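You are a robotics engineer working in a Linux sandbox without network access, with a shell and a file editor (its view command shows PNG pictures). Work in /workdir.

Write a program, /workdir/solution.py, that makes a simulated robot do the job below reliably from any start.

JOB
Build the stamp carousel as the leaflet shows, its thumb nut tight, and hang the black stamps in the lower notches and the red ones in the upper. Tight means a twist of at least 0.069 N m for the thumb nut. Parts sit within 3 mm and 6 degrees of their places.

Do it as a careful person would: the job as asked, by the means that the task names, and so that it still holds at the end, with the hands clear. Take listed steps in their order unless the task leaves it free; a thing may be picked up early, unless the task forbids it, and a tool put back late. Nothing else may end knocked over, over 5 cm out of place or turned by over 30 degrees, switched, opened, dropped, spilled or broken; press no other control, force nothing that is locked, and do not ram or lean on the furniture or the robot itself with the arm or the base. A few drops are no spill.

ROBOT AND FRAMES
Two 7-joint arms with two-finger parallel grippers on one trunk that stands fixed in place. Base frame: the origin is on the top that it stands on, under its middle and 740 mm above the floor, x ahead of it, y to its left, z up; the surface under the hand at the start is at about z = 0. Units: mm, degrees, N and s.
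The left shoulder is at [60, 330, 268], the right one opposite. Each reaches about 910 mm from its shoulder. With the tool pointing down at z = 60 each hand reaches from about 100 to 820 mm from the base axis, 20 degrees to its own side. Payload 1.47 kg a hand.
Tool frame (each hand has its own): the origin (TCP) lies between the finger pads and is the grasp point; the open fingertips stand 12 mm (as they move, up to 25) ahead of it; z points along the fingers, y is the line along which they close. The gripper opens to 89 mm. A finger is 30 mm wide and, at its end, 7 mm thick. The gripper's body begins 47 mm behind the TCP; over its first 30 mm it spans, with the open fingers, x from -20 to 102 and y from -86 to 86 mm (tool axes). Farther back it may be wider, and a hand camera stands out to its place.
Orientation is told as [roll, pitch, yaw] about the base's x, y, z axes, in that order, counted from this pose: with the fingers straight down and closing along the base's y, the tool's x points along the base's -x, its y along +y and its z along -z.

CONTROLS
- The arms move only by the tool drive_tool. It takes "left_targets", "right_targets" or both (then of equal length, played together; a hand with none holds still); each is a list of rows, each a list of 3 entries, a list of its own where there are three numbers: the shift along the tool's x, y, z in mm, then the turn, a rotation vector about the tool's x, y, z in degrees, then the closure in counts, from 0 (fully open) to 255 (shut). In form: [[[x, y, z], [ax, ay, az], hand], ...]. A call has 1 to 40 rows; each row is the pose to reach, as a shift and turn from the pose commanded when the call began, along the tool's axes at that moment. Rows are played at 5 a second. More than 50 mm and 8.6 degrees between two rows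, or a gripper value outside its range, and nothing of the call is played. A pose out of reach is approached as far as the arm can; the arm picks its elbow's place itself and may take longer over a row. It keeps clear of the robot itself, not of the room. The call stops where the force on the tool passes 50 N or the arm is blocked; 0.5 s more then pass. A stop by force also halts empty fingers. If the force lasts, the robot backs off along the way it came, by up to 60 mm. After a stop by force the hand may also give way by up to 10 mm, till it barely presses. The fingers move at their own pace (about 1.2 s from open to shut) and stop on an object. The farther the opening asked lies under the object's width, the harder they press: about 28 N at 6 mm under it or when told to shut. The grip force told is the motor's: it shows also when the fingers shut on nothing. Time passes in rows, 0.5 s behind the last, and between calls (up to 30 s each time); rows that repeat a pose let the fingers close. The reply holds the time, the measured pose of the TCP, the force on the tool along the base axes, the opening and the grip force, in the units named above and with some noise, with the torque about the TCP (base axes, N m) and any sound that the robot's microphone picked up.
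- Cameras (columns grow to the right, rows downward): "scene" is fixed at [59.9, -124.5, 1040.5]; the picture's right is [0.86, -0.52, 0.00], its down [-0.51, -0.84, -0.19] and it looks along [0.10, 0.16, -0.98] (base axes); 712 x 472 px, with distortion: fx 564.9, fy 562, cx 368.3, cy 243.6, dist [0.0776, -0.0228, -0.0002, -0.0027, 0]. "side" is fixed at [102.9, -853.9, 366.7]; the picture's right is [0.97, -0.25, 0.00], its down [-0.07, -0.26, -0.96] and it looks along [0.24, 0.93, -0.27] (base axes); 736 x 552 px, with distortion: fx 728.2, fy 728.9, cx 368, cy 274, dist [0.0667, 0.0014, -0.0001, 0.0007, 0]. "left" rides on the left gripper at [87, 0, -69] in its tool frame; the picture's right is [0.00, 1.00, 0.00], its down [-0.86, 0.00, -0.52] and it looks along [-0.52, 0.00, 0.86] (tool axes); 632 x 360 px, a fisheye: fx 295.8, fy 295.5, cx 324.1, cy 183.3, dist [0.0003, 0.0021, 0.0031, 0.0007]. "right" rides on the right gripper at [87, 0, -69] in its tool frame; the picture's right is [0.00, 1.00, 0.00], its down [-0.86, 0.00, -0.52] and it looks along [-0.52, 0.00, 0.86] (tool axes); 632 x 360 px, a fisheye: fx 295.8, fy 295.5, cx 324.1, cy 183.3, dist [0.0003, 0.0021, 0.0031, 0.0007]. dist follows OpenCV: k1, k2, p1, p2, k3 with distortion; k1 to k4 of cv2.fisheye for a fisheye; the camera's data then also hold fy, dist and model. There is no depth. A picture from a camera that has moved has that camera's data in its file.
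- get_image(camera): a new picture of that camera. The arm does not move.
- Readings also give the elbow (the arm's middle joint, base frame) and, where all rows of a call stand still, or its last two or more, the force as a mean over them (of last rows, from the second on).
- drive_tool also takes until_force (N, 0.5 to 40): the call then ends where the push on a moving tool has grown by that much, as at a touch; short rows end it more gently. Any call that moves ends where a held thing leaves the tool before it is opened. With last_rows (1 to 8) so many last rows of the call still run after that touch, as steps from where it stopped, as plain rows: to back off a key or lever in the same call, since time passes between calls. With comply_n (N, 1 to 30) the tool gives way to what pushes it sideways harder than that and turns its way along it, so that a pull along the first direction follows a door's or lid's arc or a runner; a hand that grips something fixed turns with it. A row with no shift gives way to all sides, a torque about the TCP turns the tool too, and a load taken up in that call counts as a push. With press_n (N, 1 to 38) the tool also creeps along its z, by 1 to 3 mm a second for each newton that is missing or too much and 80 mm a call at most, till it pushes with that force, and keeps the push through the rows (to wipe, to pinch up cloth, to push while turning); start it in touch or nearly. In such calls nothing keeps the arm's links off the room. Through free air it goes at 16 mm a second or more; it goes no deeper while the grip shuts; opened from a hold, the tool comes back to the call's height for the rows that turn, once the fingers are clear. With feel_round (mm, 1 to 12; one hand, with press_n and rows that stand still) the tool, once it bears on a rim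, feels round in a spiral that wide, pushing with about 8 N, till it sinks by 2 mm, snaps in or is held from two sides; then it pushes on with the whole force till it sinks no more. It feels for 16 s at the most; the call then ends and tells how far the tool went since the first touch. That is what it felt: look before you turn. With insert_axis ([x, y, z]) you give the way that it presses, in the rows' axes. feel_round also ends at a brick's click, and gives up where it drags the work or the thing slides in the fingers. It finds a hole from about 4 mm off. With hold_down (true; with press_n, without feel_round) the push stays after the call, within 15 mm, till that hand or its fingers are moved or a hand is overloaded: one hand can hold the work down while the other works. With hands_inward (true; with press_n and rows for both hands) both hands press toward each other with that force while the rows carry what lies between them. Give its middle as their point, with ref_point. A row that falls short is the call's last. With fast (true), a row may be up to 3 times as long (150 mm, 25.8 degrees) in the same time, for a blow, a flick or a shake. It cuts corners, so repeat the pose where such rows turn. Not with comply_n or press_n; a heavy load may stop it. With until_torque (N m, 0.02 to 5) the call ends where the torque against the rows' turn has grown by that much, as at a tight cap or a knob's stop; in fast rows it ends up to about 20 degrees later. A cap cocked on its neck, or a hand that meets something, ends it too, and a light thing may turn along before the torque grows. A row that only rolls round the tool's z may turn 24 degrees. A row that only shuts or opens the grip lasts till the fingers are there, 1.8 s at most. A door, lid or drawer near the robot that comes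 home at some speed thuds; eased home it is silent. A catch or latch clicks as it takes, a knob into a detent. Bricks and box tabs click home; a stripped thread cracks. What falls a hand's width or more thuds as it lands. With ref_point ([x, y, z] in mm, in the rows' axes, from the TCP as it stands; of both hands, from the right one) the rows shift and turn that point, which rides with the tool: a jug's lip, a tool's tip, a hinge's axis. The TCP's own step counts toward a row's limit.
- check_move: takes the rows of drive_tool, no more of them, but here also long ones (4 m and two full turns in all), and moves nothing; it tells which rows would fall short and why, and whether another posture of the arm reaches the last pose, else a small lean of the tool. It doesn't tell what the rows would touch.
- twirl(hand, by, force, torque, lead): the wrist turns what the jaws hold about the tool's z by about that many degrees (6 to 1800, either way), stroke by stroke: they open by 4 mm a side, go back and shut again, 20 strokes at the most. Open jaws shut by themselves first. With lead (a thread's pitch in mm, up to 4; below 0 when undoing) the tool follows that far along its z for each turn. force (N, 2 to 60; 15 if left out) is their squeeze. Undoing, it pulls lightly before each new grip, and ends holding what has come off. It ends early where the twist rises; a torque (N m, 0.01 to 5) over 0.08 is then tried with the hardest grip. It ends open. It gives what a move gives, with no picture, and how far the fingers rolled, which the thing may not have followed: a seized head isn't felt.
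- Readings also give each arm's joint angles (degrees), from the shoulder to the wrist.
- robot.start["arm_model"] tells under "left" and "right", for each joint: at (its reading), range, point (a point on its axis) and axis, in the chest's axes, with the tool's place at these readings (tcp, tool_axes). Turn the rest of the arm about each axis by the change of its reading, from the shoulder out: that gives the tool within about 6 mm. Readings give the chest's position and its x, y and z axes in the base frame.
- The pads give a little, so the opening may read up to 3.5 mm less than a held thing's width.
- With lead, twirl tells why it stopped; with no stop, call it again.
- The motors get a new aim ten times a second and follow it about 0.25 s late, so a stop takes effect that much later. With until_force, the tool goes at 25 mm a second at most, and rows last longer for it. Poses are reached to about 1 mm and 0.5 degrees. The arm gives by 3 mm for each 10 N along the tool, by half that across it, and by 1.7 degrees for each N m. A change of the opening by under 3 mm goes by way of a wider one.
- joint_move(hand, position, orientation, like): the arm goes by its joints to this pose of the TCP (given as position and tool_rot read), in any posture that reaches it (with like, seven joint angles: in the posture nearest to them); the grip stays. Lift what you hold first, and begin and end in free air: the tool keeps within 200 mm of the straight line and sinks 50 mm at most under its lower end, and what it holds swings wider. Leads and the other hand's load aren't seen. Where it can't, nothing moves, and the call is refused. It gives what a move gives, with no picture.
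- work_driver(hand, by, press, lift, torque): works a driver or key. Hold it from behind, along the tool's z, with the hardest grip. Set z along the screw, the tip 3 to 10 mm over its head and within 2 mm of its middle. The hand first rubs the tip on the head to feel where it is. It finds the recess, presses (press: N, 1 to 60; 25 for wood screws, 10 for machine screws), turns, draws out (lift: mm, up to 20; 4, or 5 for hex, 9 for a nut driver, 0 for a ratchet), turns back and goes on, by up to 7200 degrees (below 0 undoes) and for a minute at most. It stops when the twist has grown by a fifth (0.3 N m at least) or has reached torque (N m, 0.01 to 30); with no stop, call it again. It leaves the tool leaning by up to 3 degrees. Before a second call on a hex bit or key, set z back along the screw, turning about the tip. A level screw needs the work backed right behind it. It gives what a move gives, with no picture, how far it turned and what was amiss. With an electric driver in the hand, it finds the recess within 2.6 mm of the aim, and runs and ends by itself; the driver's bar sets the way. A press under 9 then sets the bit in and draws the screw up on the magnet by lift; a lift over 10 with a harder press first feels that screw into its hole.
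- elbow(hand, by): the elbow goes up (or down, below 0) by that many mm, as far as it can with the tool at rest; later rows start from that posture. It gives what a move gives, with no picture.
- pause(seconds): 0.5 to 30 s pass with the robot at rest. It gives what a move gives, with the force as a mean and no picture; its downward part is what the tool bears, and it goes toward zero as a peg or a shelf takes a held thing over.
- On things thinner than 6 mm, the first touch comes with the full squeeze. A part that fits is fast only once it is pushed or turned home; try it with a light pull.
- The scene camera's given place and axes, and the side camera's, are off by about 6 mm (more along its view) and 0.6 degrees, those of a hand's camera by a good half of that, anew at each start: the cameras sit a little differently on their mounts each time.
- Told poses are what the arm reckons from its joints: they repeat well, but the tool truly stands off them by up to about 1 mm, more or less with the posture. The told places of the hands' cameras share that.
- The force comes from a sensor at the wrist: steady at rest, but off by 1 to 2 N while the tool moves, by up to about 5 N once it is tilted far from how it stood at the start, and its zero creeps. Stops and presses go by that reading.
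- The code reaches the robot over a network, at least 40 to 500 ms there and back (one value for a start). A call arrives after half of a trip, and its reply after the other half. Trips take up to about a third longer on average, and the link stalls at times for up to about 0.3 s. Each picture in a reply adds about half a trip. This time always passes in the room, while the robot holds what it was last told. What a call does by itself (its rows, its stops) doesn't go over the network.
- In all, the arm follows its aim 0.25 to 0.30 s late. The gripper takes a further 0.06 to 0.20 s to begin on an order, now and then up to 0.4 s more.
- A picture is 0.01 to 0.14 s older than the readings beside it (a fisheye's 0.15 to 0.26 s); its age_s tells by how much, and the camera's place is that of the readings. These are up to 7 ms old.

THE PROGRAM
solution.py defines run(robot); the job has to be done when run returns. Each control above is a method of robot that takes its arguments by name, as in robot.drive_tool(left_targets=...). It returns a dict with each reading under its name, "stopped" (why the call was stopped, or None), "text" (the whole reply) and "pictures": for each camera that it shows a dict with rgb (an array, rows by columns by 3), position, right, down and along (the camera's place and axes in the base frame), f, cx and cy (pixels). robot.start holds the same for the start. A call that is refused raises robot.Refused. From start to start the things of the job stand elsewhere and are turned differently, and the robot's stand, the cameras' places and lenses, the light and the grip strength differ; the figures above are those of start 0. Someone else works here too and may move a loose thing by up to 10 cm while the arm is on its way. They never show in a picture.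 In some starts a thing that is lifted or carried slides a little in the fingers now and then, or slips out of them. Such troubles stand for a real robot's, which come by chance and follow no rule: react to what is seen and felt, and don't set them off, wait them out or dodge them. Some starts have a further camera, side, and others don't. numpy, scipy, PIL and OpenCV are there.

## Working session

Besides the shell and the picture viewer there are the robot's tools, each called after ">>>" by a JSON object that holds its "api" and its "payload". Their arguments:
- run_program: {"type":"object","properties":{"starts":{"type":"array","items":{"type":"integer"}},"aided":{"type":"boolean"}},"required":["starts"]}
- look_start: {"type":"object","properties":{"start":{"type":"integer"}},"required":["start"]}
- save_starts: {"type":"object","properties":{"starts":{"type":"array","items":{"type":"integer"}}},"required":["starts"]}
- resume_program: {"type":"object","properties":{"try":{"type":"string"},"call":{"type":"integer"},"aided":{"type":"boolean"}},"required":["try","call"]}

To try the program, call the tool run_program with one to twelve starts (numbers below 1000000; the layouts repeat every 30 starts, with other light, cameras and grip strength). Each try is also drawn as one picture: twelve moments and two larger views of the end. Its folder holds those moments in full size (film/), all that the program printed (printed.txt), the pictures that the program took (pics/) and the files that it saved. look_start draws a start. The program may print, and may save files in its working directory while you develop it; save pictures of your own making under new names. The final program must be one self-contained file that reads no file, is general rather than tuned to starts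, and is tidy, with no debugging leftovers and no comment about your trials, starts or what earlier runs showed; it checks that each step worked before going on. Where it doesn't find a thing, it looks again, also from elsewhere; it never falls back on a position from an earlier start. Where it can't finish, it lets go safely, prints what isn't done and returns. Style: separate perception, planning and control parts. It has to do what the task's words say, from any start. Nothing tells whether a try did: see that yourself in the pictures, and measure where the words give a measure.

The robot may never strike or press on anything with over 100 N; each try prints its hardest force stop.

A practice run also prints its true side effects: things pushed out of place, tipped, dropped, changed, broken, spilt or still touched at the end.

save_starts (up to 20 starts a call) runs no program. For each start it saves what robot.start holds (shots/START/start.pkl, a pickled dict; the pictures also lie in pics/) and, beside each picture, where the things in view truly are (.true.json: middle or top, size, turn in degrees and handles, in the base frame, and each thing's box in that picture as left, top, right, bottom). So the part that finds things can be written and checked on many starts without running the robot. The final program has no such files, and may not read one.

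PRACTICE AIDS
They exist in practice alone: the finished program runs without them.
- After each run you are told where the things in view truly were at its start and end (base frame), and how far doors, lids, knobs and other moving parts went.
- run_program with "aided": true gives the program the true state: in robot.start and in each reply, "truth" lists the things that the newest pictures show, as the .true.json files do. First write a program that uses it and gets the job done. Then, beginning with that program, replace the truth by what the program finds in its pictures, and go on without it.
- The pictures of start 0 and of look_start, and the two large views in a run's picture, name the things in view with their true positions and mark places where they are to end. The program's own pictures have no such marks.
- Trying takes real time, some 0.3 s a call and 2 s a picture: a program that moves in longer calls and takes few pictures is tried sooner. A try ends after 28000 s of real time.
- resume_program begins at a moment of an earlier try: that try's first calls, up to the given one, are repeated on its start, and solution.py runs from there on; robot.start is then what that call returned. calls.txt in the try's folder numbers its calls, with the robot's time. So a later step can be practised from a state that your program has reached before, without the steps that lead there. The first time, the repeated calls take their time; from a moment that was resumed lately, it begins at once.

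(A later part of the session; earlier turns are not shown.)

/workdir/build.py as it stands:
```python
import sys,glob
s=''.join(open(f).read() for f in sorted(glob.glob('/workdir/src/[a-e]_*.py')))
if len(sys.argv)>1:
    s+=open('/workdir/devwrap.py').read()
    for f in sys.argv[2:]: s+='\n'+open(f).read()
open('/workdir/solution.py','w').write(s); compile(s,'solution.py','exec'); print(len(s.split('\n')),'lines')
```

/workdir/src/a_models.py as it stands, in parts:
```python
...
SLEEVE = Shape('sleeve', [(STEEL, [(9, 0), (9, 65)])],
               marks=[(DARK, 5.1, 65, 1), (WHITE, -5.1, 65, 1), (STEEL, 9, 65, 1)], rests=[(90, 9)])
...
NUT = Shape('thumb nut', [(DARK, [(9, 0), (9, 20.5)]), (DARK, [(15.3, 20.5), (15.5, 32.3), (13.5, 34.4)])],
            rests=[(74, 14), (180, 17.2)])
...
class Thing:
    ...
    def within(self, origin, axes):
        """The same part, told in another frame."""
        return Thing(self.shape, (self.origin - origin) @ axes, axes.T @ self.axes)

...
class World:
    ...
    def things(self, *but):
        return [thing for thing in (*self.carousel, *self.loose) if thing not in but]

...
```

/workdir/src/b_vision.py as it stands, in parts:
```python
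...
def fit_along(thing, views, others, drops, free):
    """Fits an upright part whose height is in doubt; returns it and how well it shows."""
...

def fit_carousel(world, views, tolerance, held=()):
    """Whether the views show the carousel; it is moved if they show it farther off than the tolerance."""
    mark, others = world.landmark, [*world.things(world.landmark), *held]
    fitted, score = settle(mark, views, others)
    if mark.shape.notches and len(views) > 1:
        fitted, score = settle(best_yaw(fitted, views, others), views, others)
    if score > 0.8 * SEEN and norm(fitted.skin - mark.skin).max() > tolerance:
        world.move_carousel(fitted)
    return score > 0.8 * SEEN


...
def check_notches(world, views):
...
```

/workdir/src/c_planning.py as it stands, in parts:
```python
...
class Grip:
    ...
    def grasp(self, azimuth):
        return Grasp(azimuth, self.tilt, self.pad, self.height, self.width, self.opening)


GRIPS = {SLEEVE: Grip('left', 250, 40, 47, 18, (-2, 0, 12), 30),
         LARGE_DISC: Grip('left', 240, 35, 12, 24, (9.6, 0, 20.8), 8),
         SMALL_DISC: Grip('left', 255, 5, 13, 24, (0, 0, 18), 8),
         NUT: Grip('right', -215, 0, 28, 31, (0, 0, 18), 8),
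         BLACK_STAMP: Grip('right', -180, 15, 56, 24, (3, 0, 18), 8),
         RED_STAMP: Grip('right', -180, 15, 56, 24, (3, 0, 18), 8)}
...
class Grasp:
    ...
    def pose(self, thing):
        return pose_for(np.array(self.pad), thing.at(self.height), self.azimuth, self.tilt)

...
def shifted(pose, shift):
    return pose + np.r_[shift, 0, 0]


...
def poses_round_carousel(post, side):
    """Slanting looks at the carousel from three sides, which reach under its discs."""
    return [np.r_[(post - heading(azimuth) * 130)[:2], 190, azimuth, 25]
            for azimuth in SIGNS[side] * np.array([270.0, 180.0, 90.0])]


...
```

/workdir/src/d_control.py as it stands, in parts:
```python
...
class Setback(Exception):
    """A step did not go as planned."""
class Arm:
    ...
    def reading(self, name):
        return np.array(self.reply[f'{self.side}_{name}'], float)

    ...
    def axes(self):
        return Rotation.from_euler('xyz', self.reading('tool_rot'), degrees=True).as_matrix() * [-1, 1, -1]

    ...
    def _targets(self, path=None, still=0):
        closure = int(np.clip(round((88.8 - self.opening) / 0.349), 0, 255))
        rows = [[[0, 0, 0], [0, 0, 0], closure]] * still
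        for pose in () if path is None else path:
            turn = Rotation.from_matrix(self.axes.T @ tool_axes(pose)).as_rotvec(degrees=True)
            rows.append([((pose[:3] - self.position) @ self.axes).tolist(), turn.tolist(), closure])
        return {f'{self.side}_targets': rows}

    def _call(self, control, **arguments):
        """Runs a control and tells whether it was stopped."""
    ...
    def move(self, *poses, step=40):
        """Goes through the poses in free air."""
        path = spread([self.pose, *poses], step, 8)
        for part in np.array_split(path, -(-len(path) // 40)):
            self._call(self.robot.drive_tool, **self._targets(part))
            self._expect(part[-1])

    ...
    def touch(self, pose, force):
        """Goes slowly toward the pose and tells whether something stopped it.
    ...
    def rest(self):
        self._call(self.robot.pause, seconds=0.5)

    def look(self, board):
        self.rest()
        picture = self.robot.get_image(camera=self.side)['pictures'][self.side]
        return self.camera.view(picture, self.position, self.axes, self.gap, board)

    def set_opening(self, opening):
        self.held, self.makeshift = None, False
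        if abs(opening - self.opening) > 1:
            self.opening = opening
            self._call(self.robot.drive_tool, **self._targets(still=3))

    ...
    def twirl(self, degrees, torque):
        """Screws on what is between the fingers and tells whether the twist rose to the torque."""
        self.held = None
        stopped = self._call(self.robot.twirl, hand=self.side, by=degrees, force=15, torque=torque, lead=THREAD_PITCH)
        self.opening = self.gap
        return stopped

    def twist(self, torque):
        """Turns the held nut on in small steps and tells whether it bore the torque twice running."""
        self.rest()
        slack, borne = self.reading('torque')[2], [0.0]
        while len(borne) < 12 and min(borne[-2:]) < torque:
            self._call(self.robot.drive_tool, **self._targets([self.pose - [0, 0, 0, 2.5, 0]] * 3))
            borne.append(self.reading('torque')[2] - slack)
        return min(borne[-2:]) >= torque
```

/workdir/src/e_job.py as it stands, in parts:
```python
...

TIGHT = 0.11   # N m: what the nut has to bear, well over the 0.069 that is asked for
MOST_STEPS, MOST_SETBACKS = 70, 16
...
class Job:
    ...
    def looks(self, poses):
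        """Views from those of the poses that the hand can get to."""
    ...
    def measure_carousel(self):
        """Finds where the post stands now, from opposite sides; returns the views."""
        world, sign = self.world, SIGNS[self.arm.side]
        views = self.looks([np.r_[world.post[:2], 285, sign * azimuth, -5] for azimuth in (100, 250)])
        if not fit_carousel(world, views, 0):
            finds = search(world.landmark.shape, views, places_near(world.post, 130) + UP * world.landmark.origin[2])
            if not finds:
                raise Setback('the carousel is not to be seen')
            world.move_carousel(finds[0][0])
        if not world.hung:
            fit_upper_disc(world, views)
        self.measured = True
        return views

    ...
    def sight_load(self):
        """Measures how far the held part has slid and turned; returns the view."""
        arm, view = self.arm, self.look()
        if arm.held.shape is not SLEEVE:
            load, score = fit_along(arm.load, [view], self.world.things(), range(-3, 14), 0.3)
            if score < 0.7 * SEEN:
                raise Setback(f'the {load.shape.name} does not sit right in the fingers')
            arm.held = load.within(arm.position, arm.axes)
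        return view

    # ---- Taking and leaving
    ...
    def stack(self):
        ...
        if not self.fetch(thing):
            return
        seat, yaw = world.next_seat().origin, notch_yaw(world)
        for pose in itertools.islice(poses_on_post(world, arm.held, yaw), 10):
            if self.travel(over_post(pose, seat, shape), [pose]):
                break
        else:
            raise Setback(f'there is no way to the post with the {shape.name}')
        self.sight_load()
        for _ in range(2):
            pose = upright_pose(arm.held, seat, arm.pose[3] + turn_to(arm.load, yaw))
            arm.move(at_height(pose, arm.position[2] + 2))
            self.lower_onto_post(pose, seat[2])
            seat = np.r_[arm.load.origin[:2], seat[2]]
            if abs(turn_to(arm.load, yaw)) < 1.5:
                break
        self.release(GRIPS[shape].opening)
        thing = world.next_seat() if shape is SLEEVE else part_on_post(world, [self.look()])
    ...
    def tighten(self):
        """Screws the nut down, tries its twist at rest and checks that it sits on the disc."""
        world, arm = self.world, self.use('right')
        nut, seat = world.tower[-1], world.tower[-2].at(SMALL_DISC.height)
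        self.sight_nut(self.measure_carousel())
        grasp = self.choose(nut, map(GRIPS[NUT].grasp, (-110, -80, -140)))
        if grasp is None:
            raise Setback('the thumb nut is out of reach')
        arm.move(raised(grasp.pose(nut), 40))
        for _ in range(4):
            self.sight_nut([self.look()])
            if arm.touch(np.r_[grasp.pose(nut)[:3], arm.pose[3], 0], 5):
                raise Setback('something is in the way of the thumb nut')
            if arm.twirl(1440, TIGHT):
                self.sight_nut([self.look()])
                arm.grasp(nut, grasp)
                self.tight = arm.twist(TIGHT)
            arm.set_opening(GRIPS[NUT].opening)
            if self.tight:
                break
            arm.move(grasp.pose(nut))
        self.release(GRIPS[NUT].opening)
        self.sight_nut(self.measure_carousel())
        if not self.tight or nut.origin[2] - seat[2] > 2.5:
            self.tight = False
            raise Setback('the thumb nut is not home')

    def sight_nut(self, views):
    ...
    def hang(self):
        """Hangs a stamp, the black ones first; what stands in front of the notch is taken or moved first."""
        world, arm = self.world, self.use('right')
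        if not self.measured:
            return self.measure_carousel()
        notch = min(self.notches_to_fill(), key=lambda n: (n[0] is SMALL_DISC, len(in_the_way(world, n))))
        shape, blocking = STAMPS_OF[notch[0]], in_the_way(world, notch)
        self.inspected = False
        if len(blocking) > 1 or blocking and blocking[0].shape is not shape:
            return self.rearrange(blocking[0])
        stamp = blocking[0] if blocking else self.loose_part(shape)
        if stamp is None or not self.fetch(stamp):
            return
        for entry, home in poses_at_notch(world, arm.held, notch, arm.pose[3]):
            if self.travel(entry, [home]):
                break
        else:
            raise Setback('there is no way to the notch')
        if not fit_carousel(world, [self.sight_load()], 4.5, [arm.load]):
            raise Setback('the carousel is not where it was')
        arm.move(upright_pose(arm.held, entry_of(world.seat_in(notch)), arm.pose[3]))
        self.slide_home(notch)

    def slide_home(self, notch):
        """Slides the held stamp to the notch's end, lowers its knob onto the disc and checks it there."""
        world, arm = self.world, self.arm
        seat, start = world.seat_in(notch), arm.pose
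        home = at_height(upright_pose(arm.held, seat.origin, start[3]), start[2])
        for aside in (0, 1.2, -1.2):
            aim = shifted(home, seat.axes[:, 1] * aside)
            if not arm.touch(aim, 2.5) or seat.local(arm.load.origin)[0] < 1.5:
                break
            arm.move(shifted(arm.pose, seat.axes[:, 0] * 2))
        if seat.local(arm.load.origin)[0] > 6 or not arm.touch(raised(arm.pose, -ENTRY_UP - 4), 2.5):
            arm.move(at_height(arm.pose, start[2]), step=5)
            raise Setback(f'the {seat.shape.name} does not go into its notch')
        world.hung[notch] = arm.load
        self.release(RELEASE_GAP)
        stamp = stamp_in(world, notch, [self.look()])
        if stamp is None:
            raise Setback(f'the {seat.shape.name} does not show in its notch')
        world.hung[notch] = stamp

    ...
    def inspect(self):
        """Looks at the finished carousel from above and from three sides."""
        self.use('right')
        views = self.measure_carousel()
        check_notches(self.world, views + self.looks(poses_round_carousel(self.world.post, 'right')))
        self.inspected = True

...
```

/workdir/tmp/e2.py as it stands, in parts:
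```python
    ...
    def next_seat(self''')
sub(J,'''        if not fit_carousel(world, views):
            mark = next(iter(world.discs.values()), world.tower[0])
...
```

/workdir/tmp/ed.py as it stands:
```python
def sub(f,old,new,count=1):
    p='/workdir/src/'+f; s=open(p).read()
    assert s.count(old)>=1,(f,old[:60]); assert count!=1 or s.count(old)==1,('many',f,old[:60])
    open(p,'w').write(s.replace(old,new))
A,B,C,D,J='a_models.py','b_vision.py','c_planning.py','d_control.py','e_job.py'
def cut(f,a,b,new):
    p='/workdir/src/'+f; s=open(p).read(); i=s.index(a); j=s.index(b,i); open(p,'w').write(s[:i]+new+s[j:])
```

```bash
cd /workdir && cat > tmp/e15.py <<'E'
from ed import *
sub(J,"""        if not fit_carousel(world, [self.sight_load()], 4.5, [arm.load]):
            raise Setback('the carousel is not where it was')
""","""        self.sight_load()
""")
sub(J,'''"""Measures how far the held part has slid and turned; returns the view."""
        arm, view = self.arm, self.look()
        if arm.held.shape is not SLEEVE:
            load, score = fit_along(arm.load, [view],''','''"""Measures how far the held part has slid and turned."""
        arm = self.arm
        if arm.held.shape is not SLEEVE:
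            load, score = fit_along(arm.load, [self.look()],''')
sub(J,"""            arm.held = load.within(arm.position, arm.axes)
        return view
""","""            arm.held = load.within(arm.position, arm.axes)
""")
sub(B,"def fit_carousel(world, views, tolerance, held=()):","def fit_carousel(world, views, tolerance=0.0):")
sub(B,"    mark, others = world.landmark, [*world.things(world.landmark), *held]","    mark, others = world.landmark, world.things(world.landmark)")
sub(J,"fit_carousel(world, views, 0)","fit_carousel(world, views)")
sub(J,"""            arm.move(shifted(arm.pose, seat.axes[:, 0] * 2))
""","""            arm.move(shifted(arm.pose, seat.axes[:, 0] * 2))
            self.measured = False
""")
sub(J,"""        views = self.measure_carousel()
        check_notches(self.world, views + self.looks(poses_round_carousel(self.world.post, 'right')))
""","""        views = self.measure_carousel() + self.looks(poses_round_carousel(self.world.post, 'right'))
        fit_carousel(self.world, views)
        check_notches(self.world, views)
""")
E
cd tmp && python3 e15.py && cd .. && cat > solution.py <<'E'
def run(robot):
    def show(tag,r): print(tag,r['time_s'],r['right_position'],r['right_tool_rot'],'F',r['right_contact_force'],'T',r['right_torque'],r['right_finger_gap'],r['stopped'],[l[:200] for l in r['text'].split('\n') if not l.startswith(('time_s','left_','right_','chest','head'))])
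    c=186
    show('rest',robot.pause(seconds=0.5))
    show('press',robot.drive_tool(right_targets=[[[0,0,0],[0,0,0],c]]*4,press_n=8))
    show('rest',robot.pause(seconds=0.5))
    for k in range(8):
        show('turn',robot.drive_tool(right_targets=[[[0,0,0],[0,0,2.5],c]]*4,press_n=8))
    show('rest',robot.pause(seconds=0.5))
    show('open',robot.drive_tool(right_targets=[[[0,0,0],[0,0,0],100]]*3))
    r=robot.get_image(camera='right'); print([(x['name'][:6],x['centre'],x['yaw']) for x in r['truth'] if 'stamp' not in x['name']])
E
sed -n 318,326p runs/027_start46/calls.txt | cut -c1-150
```

```text
318 608.2 s pause
319 608.4 s get_image
320 609.4 s drive_tool
321 625.8 s twirl
322 627.0 s pause
323 627.1 s get_image
324 629.1 s drive_tool
325 630.3 s pause
326 631.6 s drive_tool
```

>>> {"api": "resume_program", "payload": {"try": "027_start46", "call": 324, "aided": true}}

```text
start 46: the program ran to its end; ended at 649 s after 14 calls; force stops 0; side effects: none; picture: runs/028_start46/film.png
truly, at the start (base frame, mm): carousel foot middle [300.0, -15.0, 107.0], turned -90.0 degrees; spacer sleeve middle [390.0, 90.0, 41.0], turned -90.0 degrees; large notched disc middle [335.0, 230.0, 17.0], turned -90.0 degrees; black rubber stamp middle [225.0, -140.0, 41.0], turned -90.0 degrees; black rubber stamp middle [225.0, -260.0, 41.0], turned -90.0 degrees; black rubber stamp middle [300.0, -200.0, 41.0], turned -90.0 degrees; black rubber stamp middle [300.0, -320.0, 41.0], turned -90.0 degrees; black rubber stamp middle [375.0, -140.0, 41.0], turned -90.0 degrees; black rubber stamp middle [375.0, -260.0, 41.0], turned -90.0 degrees; spacer sleeve middle [205.0, 290.0, 41.0], turned -90.0 degrees; small notched disc middle [230.0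, 115.0, 17.0], turned -90.0 degrees; red rubber stamp middle [225.0, -200.0, 41.0], turned -90.0 degrees; red rubber stamp middle [225.0, -320.0, 41.0], turned -90.0 degrees; red rubber stamp middle [300.0, -140.0, 41.0], turned -90.0 degrees; red rubber stamp middle [300.0, -260.0, 41.0], turned -90.0 degrees; thumb nut middle [205.0, 220.0, 26.0], turned -90.0 degrees
truly, at the end (base frame, mm): carousel foot middle [300.0, -14.0, 107.0], turned -91.0 degrees; spacer sleeve middle [301.0, -14.0, 58.0], turned -89.0 degrees; large notched disc middle [300.0, -14.0, 100.0], turned -91.0 degrees; black rubber stamp middle [225.0, -140.0, 41.0], turned -90.0 degrees; black rubber stamp middle [225.0, -260.0, 41.0], turned -90.0 degrees; black rubber stamp middle [300.0, -200.0, 41.0], turned -90.0 degrees; black rubber stamp middle [300.0, -320.0, 41.0], turned -90.0 degrees; black rubber stamp middle [375.0, -140.0, 41.0], turned -90.0 degrees; black rubber stamp middle [375.0, -260.0, 41.0], turned -90.0 degrees; spacer sleeve middle [299.0, -14.0, 141.0], turned -57.0 degrees; small notched disc middle [299.0, -14.0, 183.0], turned -91.0 degrees; red rubber stamp middle [225.0, -200.0, 41.0], turned -90.0 degrees; red rubber stamp middle [225.0, -320.0, 41.0], turned -90.0 degrees; red rubber stamp middle [300.0, -140.0, 41.0], turned -90.0 degrees; red rubber stamp middle [300.0, -260.0, 41.0], turned -90.0 degrees; thumb nut middle [300.0, -14.0, 209.0], turned 165.0 degrees
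rest 630.3 [300.2, -14.9, 238.1] [-0.2, -0.3, 150.4] F [0.3, -0.4, -1.0] T [0.03, 0.05, 0.01] 31.5 None []
press 631.8 [300.4, -14.6, 238.1] [-0.2, -0.2, 150.4] F [-3.0, -4.1, 9.4] T [-0.08, 0.2, 0.0] 31.5 None ["right joints allow a turn about the tool's z of: [130.0, -260.0]"]
rest 633.0 [300.4, -14.6, 238.1] [-0.2, -0.2, 150.4] F [-2.8, -3.8, 9.2] T [-0.1, 0.21, 0.0] 31.5 None []
turn 634.5 [300.5, -14.4, 238.1] [-0.2, -0.1, 148.2] F [-3.3, -4.0, 9.4] T [-0.1, 0.13, 0.06] 31.5 None ["right joints allow a turn about the tool's z of: [130.0, -260.0]"]
turn 636.0 [300.1, -14.5, 238.0] [-0.2, -0.1, 145.7] F [-2.7, -3.7, 7.5] T [-0.03, 0.11, 0.09] 31.5 None ["right joints allow a turn about the tool's z of: [130.0, -260.0]"]
turn 637.5 [300.0, -14.5, 237.9] [-0.2, 0.0, 143.0] F [-1.9, -1.7, 6.5] T [-0.04, 0.12, 0.07] 31.5 None ["right joints allow a turn about the tool's z of: [130.0, -260.0]"]
turn 639.0 [300.1, -14.4, 237.9] [-0.2, -0.2, 140.8] F [-2.4, -2.0, 8.6] T [-0.05, 0.16, 0.11] 31.5 None ["right joints allow a turn about the tool's z of: [120.0, -270.0]"]
turn 640.5 [300.1, -14.4, 237.9] [-0.2, -0.2, 138.3] F [-2.4, -1.3, 8.5] T [-0.11, 0.19, 0.14] 31.5 None ["right joints allow a turn about the tool's z of: [120.0, -270.0]"]
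turn 642.0 [300.1, -14.4, 237.9] [-0.2, -0.1, 136.0] F [-2.3, -1.6, 8.5] T [-0.07, 0.23, 0.16] 31.5 None ["right joints allow a turn about the tool's z of: [120.0, -270.0]"]
turn 643.6 [300.1, -14.3, 237.9] [-0.2, -0.1, 133.5] F [-2.0, -1.5, 8.3] T [-0.07, 0.24, 0.2] 31.5 None ["right joints allow a turn about the tool's z of: [120.0, -270.0]"]
turn 645.1 [300.2, -14.3, 237.9] [-0.2, -0.2, 131.1] F [-2.0, -1.5, 8.4] T [-0.08, 0.23, 0.21] 31.5 None ["right joints allow a turn about the tool's z of: [110.0, -280.0]"]
rest 646.2 [300.2, -14.3, 237.9] [-0.2, -0.2, 131.0] F [-1.8, -1.4, 8.4] T [-0.09, 0.24, 0.13] 31.5 None []
open 648.4 [300.1, -14.3, 237.9] [-0.3, -0.1, 131.0] F [0.4, 0.1, -1.0] T [-0.03, 0.06, 0.01] 54.0 None ["right joints allow a turn about the tool's z of: [110.0, -280.0]"]
[('carous', [300.0, -14.0, 107.0], -91.0), ('spacer', [301.0, -14.0, 58.0], -89.0), ('large ', [300.0, -14.0, 100.0], -91.0), ('spacer', [299.0, -14.0, 141.0], -57.0), ('small ', [299.0, -14.0, 183.0], -91.0), ('thumb ', [300.0, -14.0, 209.0], 165.0)]
```

```bash
cd /workdir && cat > tmp/e16.py <<'E'
from ed import *
cut(D,"    def twist(self, torque):","        return min(borne[-2:]) >= torque",'''    def twist(self, torque):
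        """Turns the held nut on in small steps and tells whether it bore the torque twice running.

        It presses down meanwhile, so that the light foot does not turn along.
        """
        self.rest()
        slack, borne = self.reading('torque')[2], [0.0]
        while len(borne) < 18 and min(borne[-2:]) < torque:
            self._call(self.robot.drive_tool, **self._targets([self.pose - [0, 0, 0, 2.5, 0]] * 4), press_n=8)
            borne.append(self.reading('torque')[2] - slack)
''')
sub(J,"TIGHT = 0.11   # N m: what the nut has to bear, well over the 0.069 that is asked for",
"SEATED = 0.07   # N m: the twist that shows that the nut has come down on the disc\nTIGHT = 0.14    # N m: what it then has to bear, well over the 0.069 that is asked for")
cut(J,"        for _ in range(4):\n            self.sight_nut","            arm.set_opening(GRIPS[NUT].opening)\n            if self.tight",'''        seated = False
        for _ in range(8):
            self.sight_nut([self.look()])
            if arm.touch(grasp.pose(nut), 5):
                raise Setback('something is in the way of the thumb nut')
            if seated:
                arm.grasp(nut, grasp)
                self.tight, seated = arm.twist(TIGHT), False
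            else:
                seated = arm.twirl(1440, SEATED)
''')
E
cd tmp && python3 e16.py && cd .. && grep -n -A28 "def tighten" src/e_job.py; python3 build.py dev tmp/fault1.py
```

```text
409:    def tighten(self):
410-        """Screws the nut down, tries its twist at rest and checks that it sits on the disc."""
411-        world, arm = self.world, self.use('right')
412-        nut, seat = world.tower[-1], world.tower[-2].at(SMALL_DISC.height)
413-        self.sight_nut(self.measure_carousel())
414-        grasp = self.choose(nut, map(GRIPS[NUT].grasp, (-110, -80, -140)))
415-        if grasp is None:
416-            raise Setback('the thumb nut is out of reach')
417-        arm.move(raised(grasp.pose(nut), 40))
418-        seated = False
419-        for _ in range(8):
420-            self.sight_nut([self.look()])
421-            if arm.touch(grasp.pose(nut), 5):
422-                raise Setback('something is in the way of the thumb nut')
423-            if seated:
424-                arm.grasp(nut, grasp)
425-                self.tight, seated = arm.twist(TIGHT), False
426-            else:
427-                seated = arm.twirl(1440, SEATED)
428-            arm.set_opening(GRIPS[NUT].opening)
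429-            if self.tight:
430-                break
431-            arm.move(grasp.pose(nut))
432-        self.release(GRIPS[NUT].opening)
433-        self.sight_nut(self.measure_carousel())
434-        if not self.tight or nut.origin[2] - seat[2] > 2.5:
435-            self.tight = False
436-            raise Setback('the thumb nut is not home')
437-
2100 lines
```

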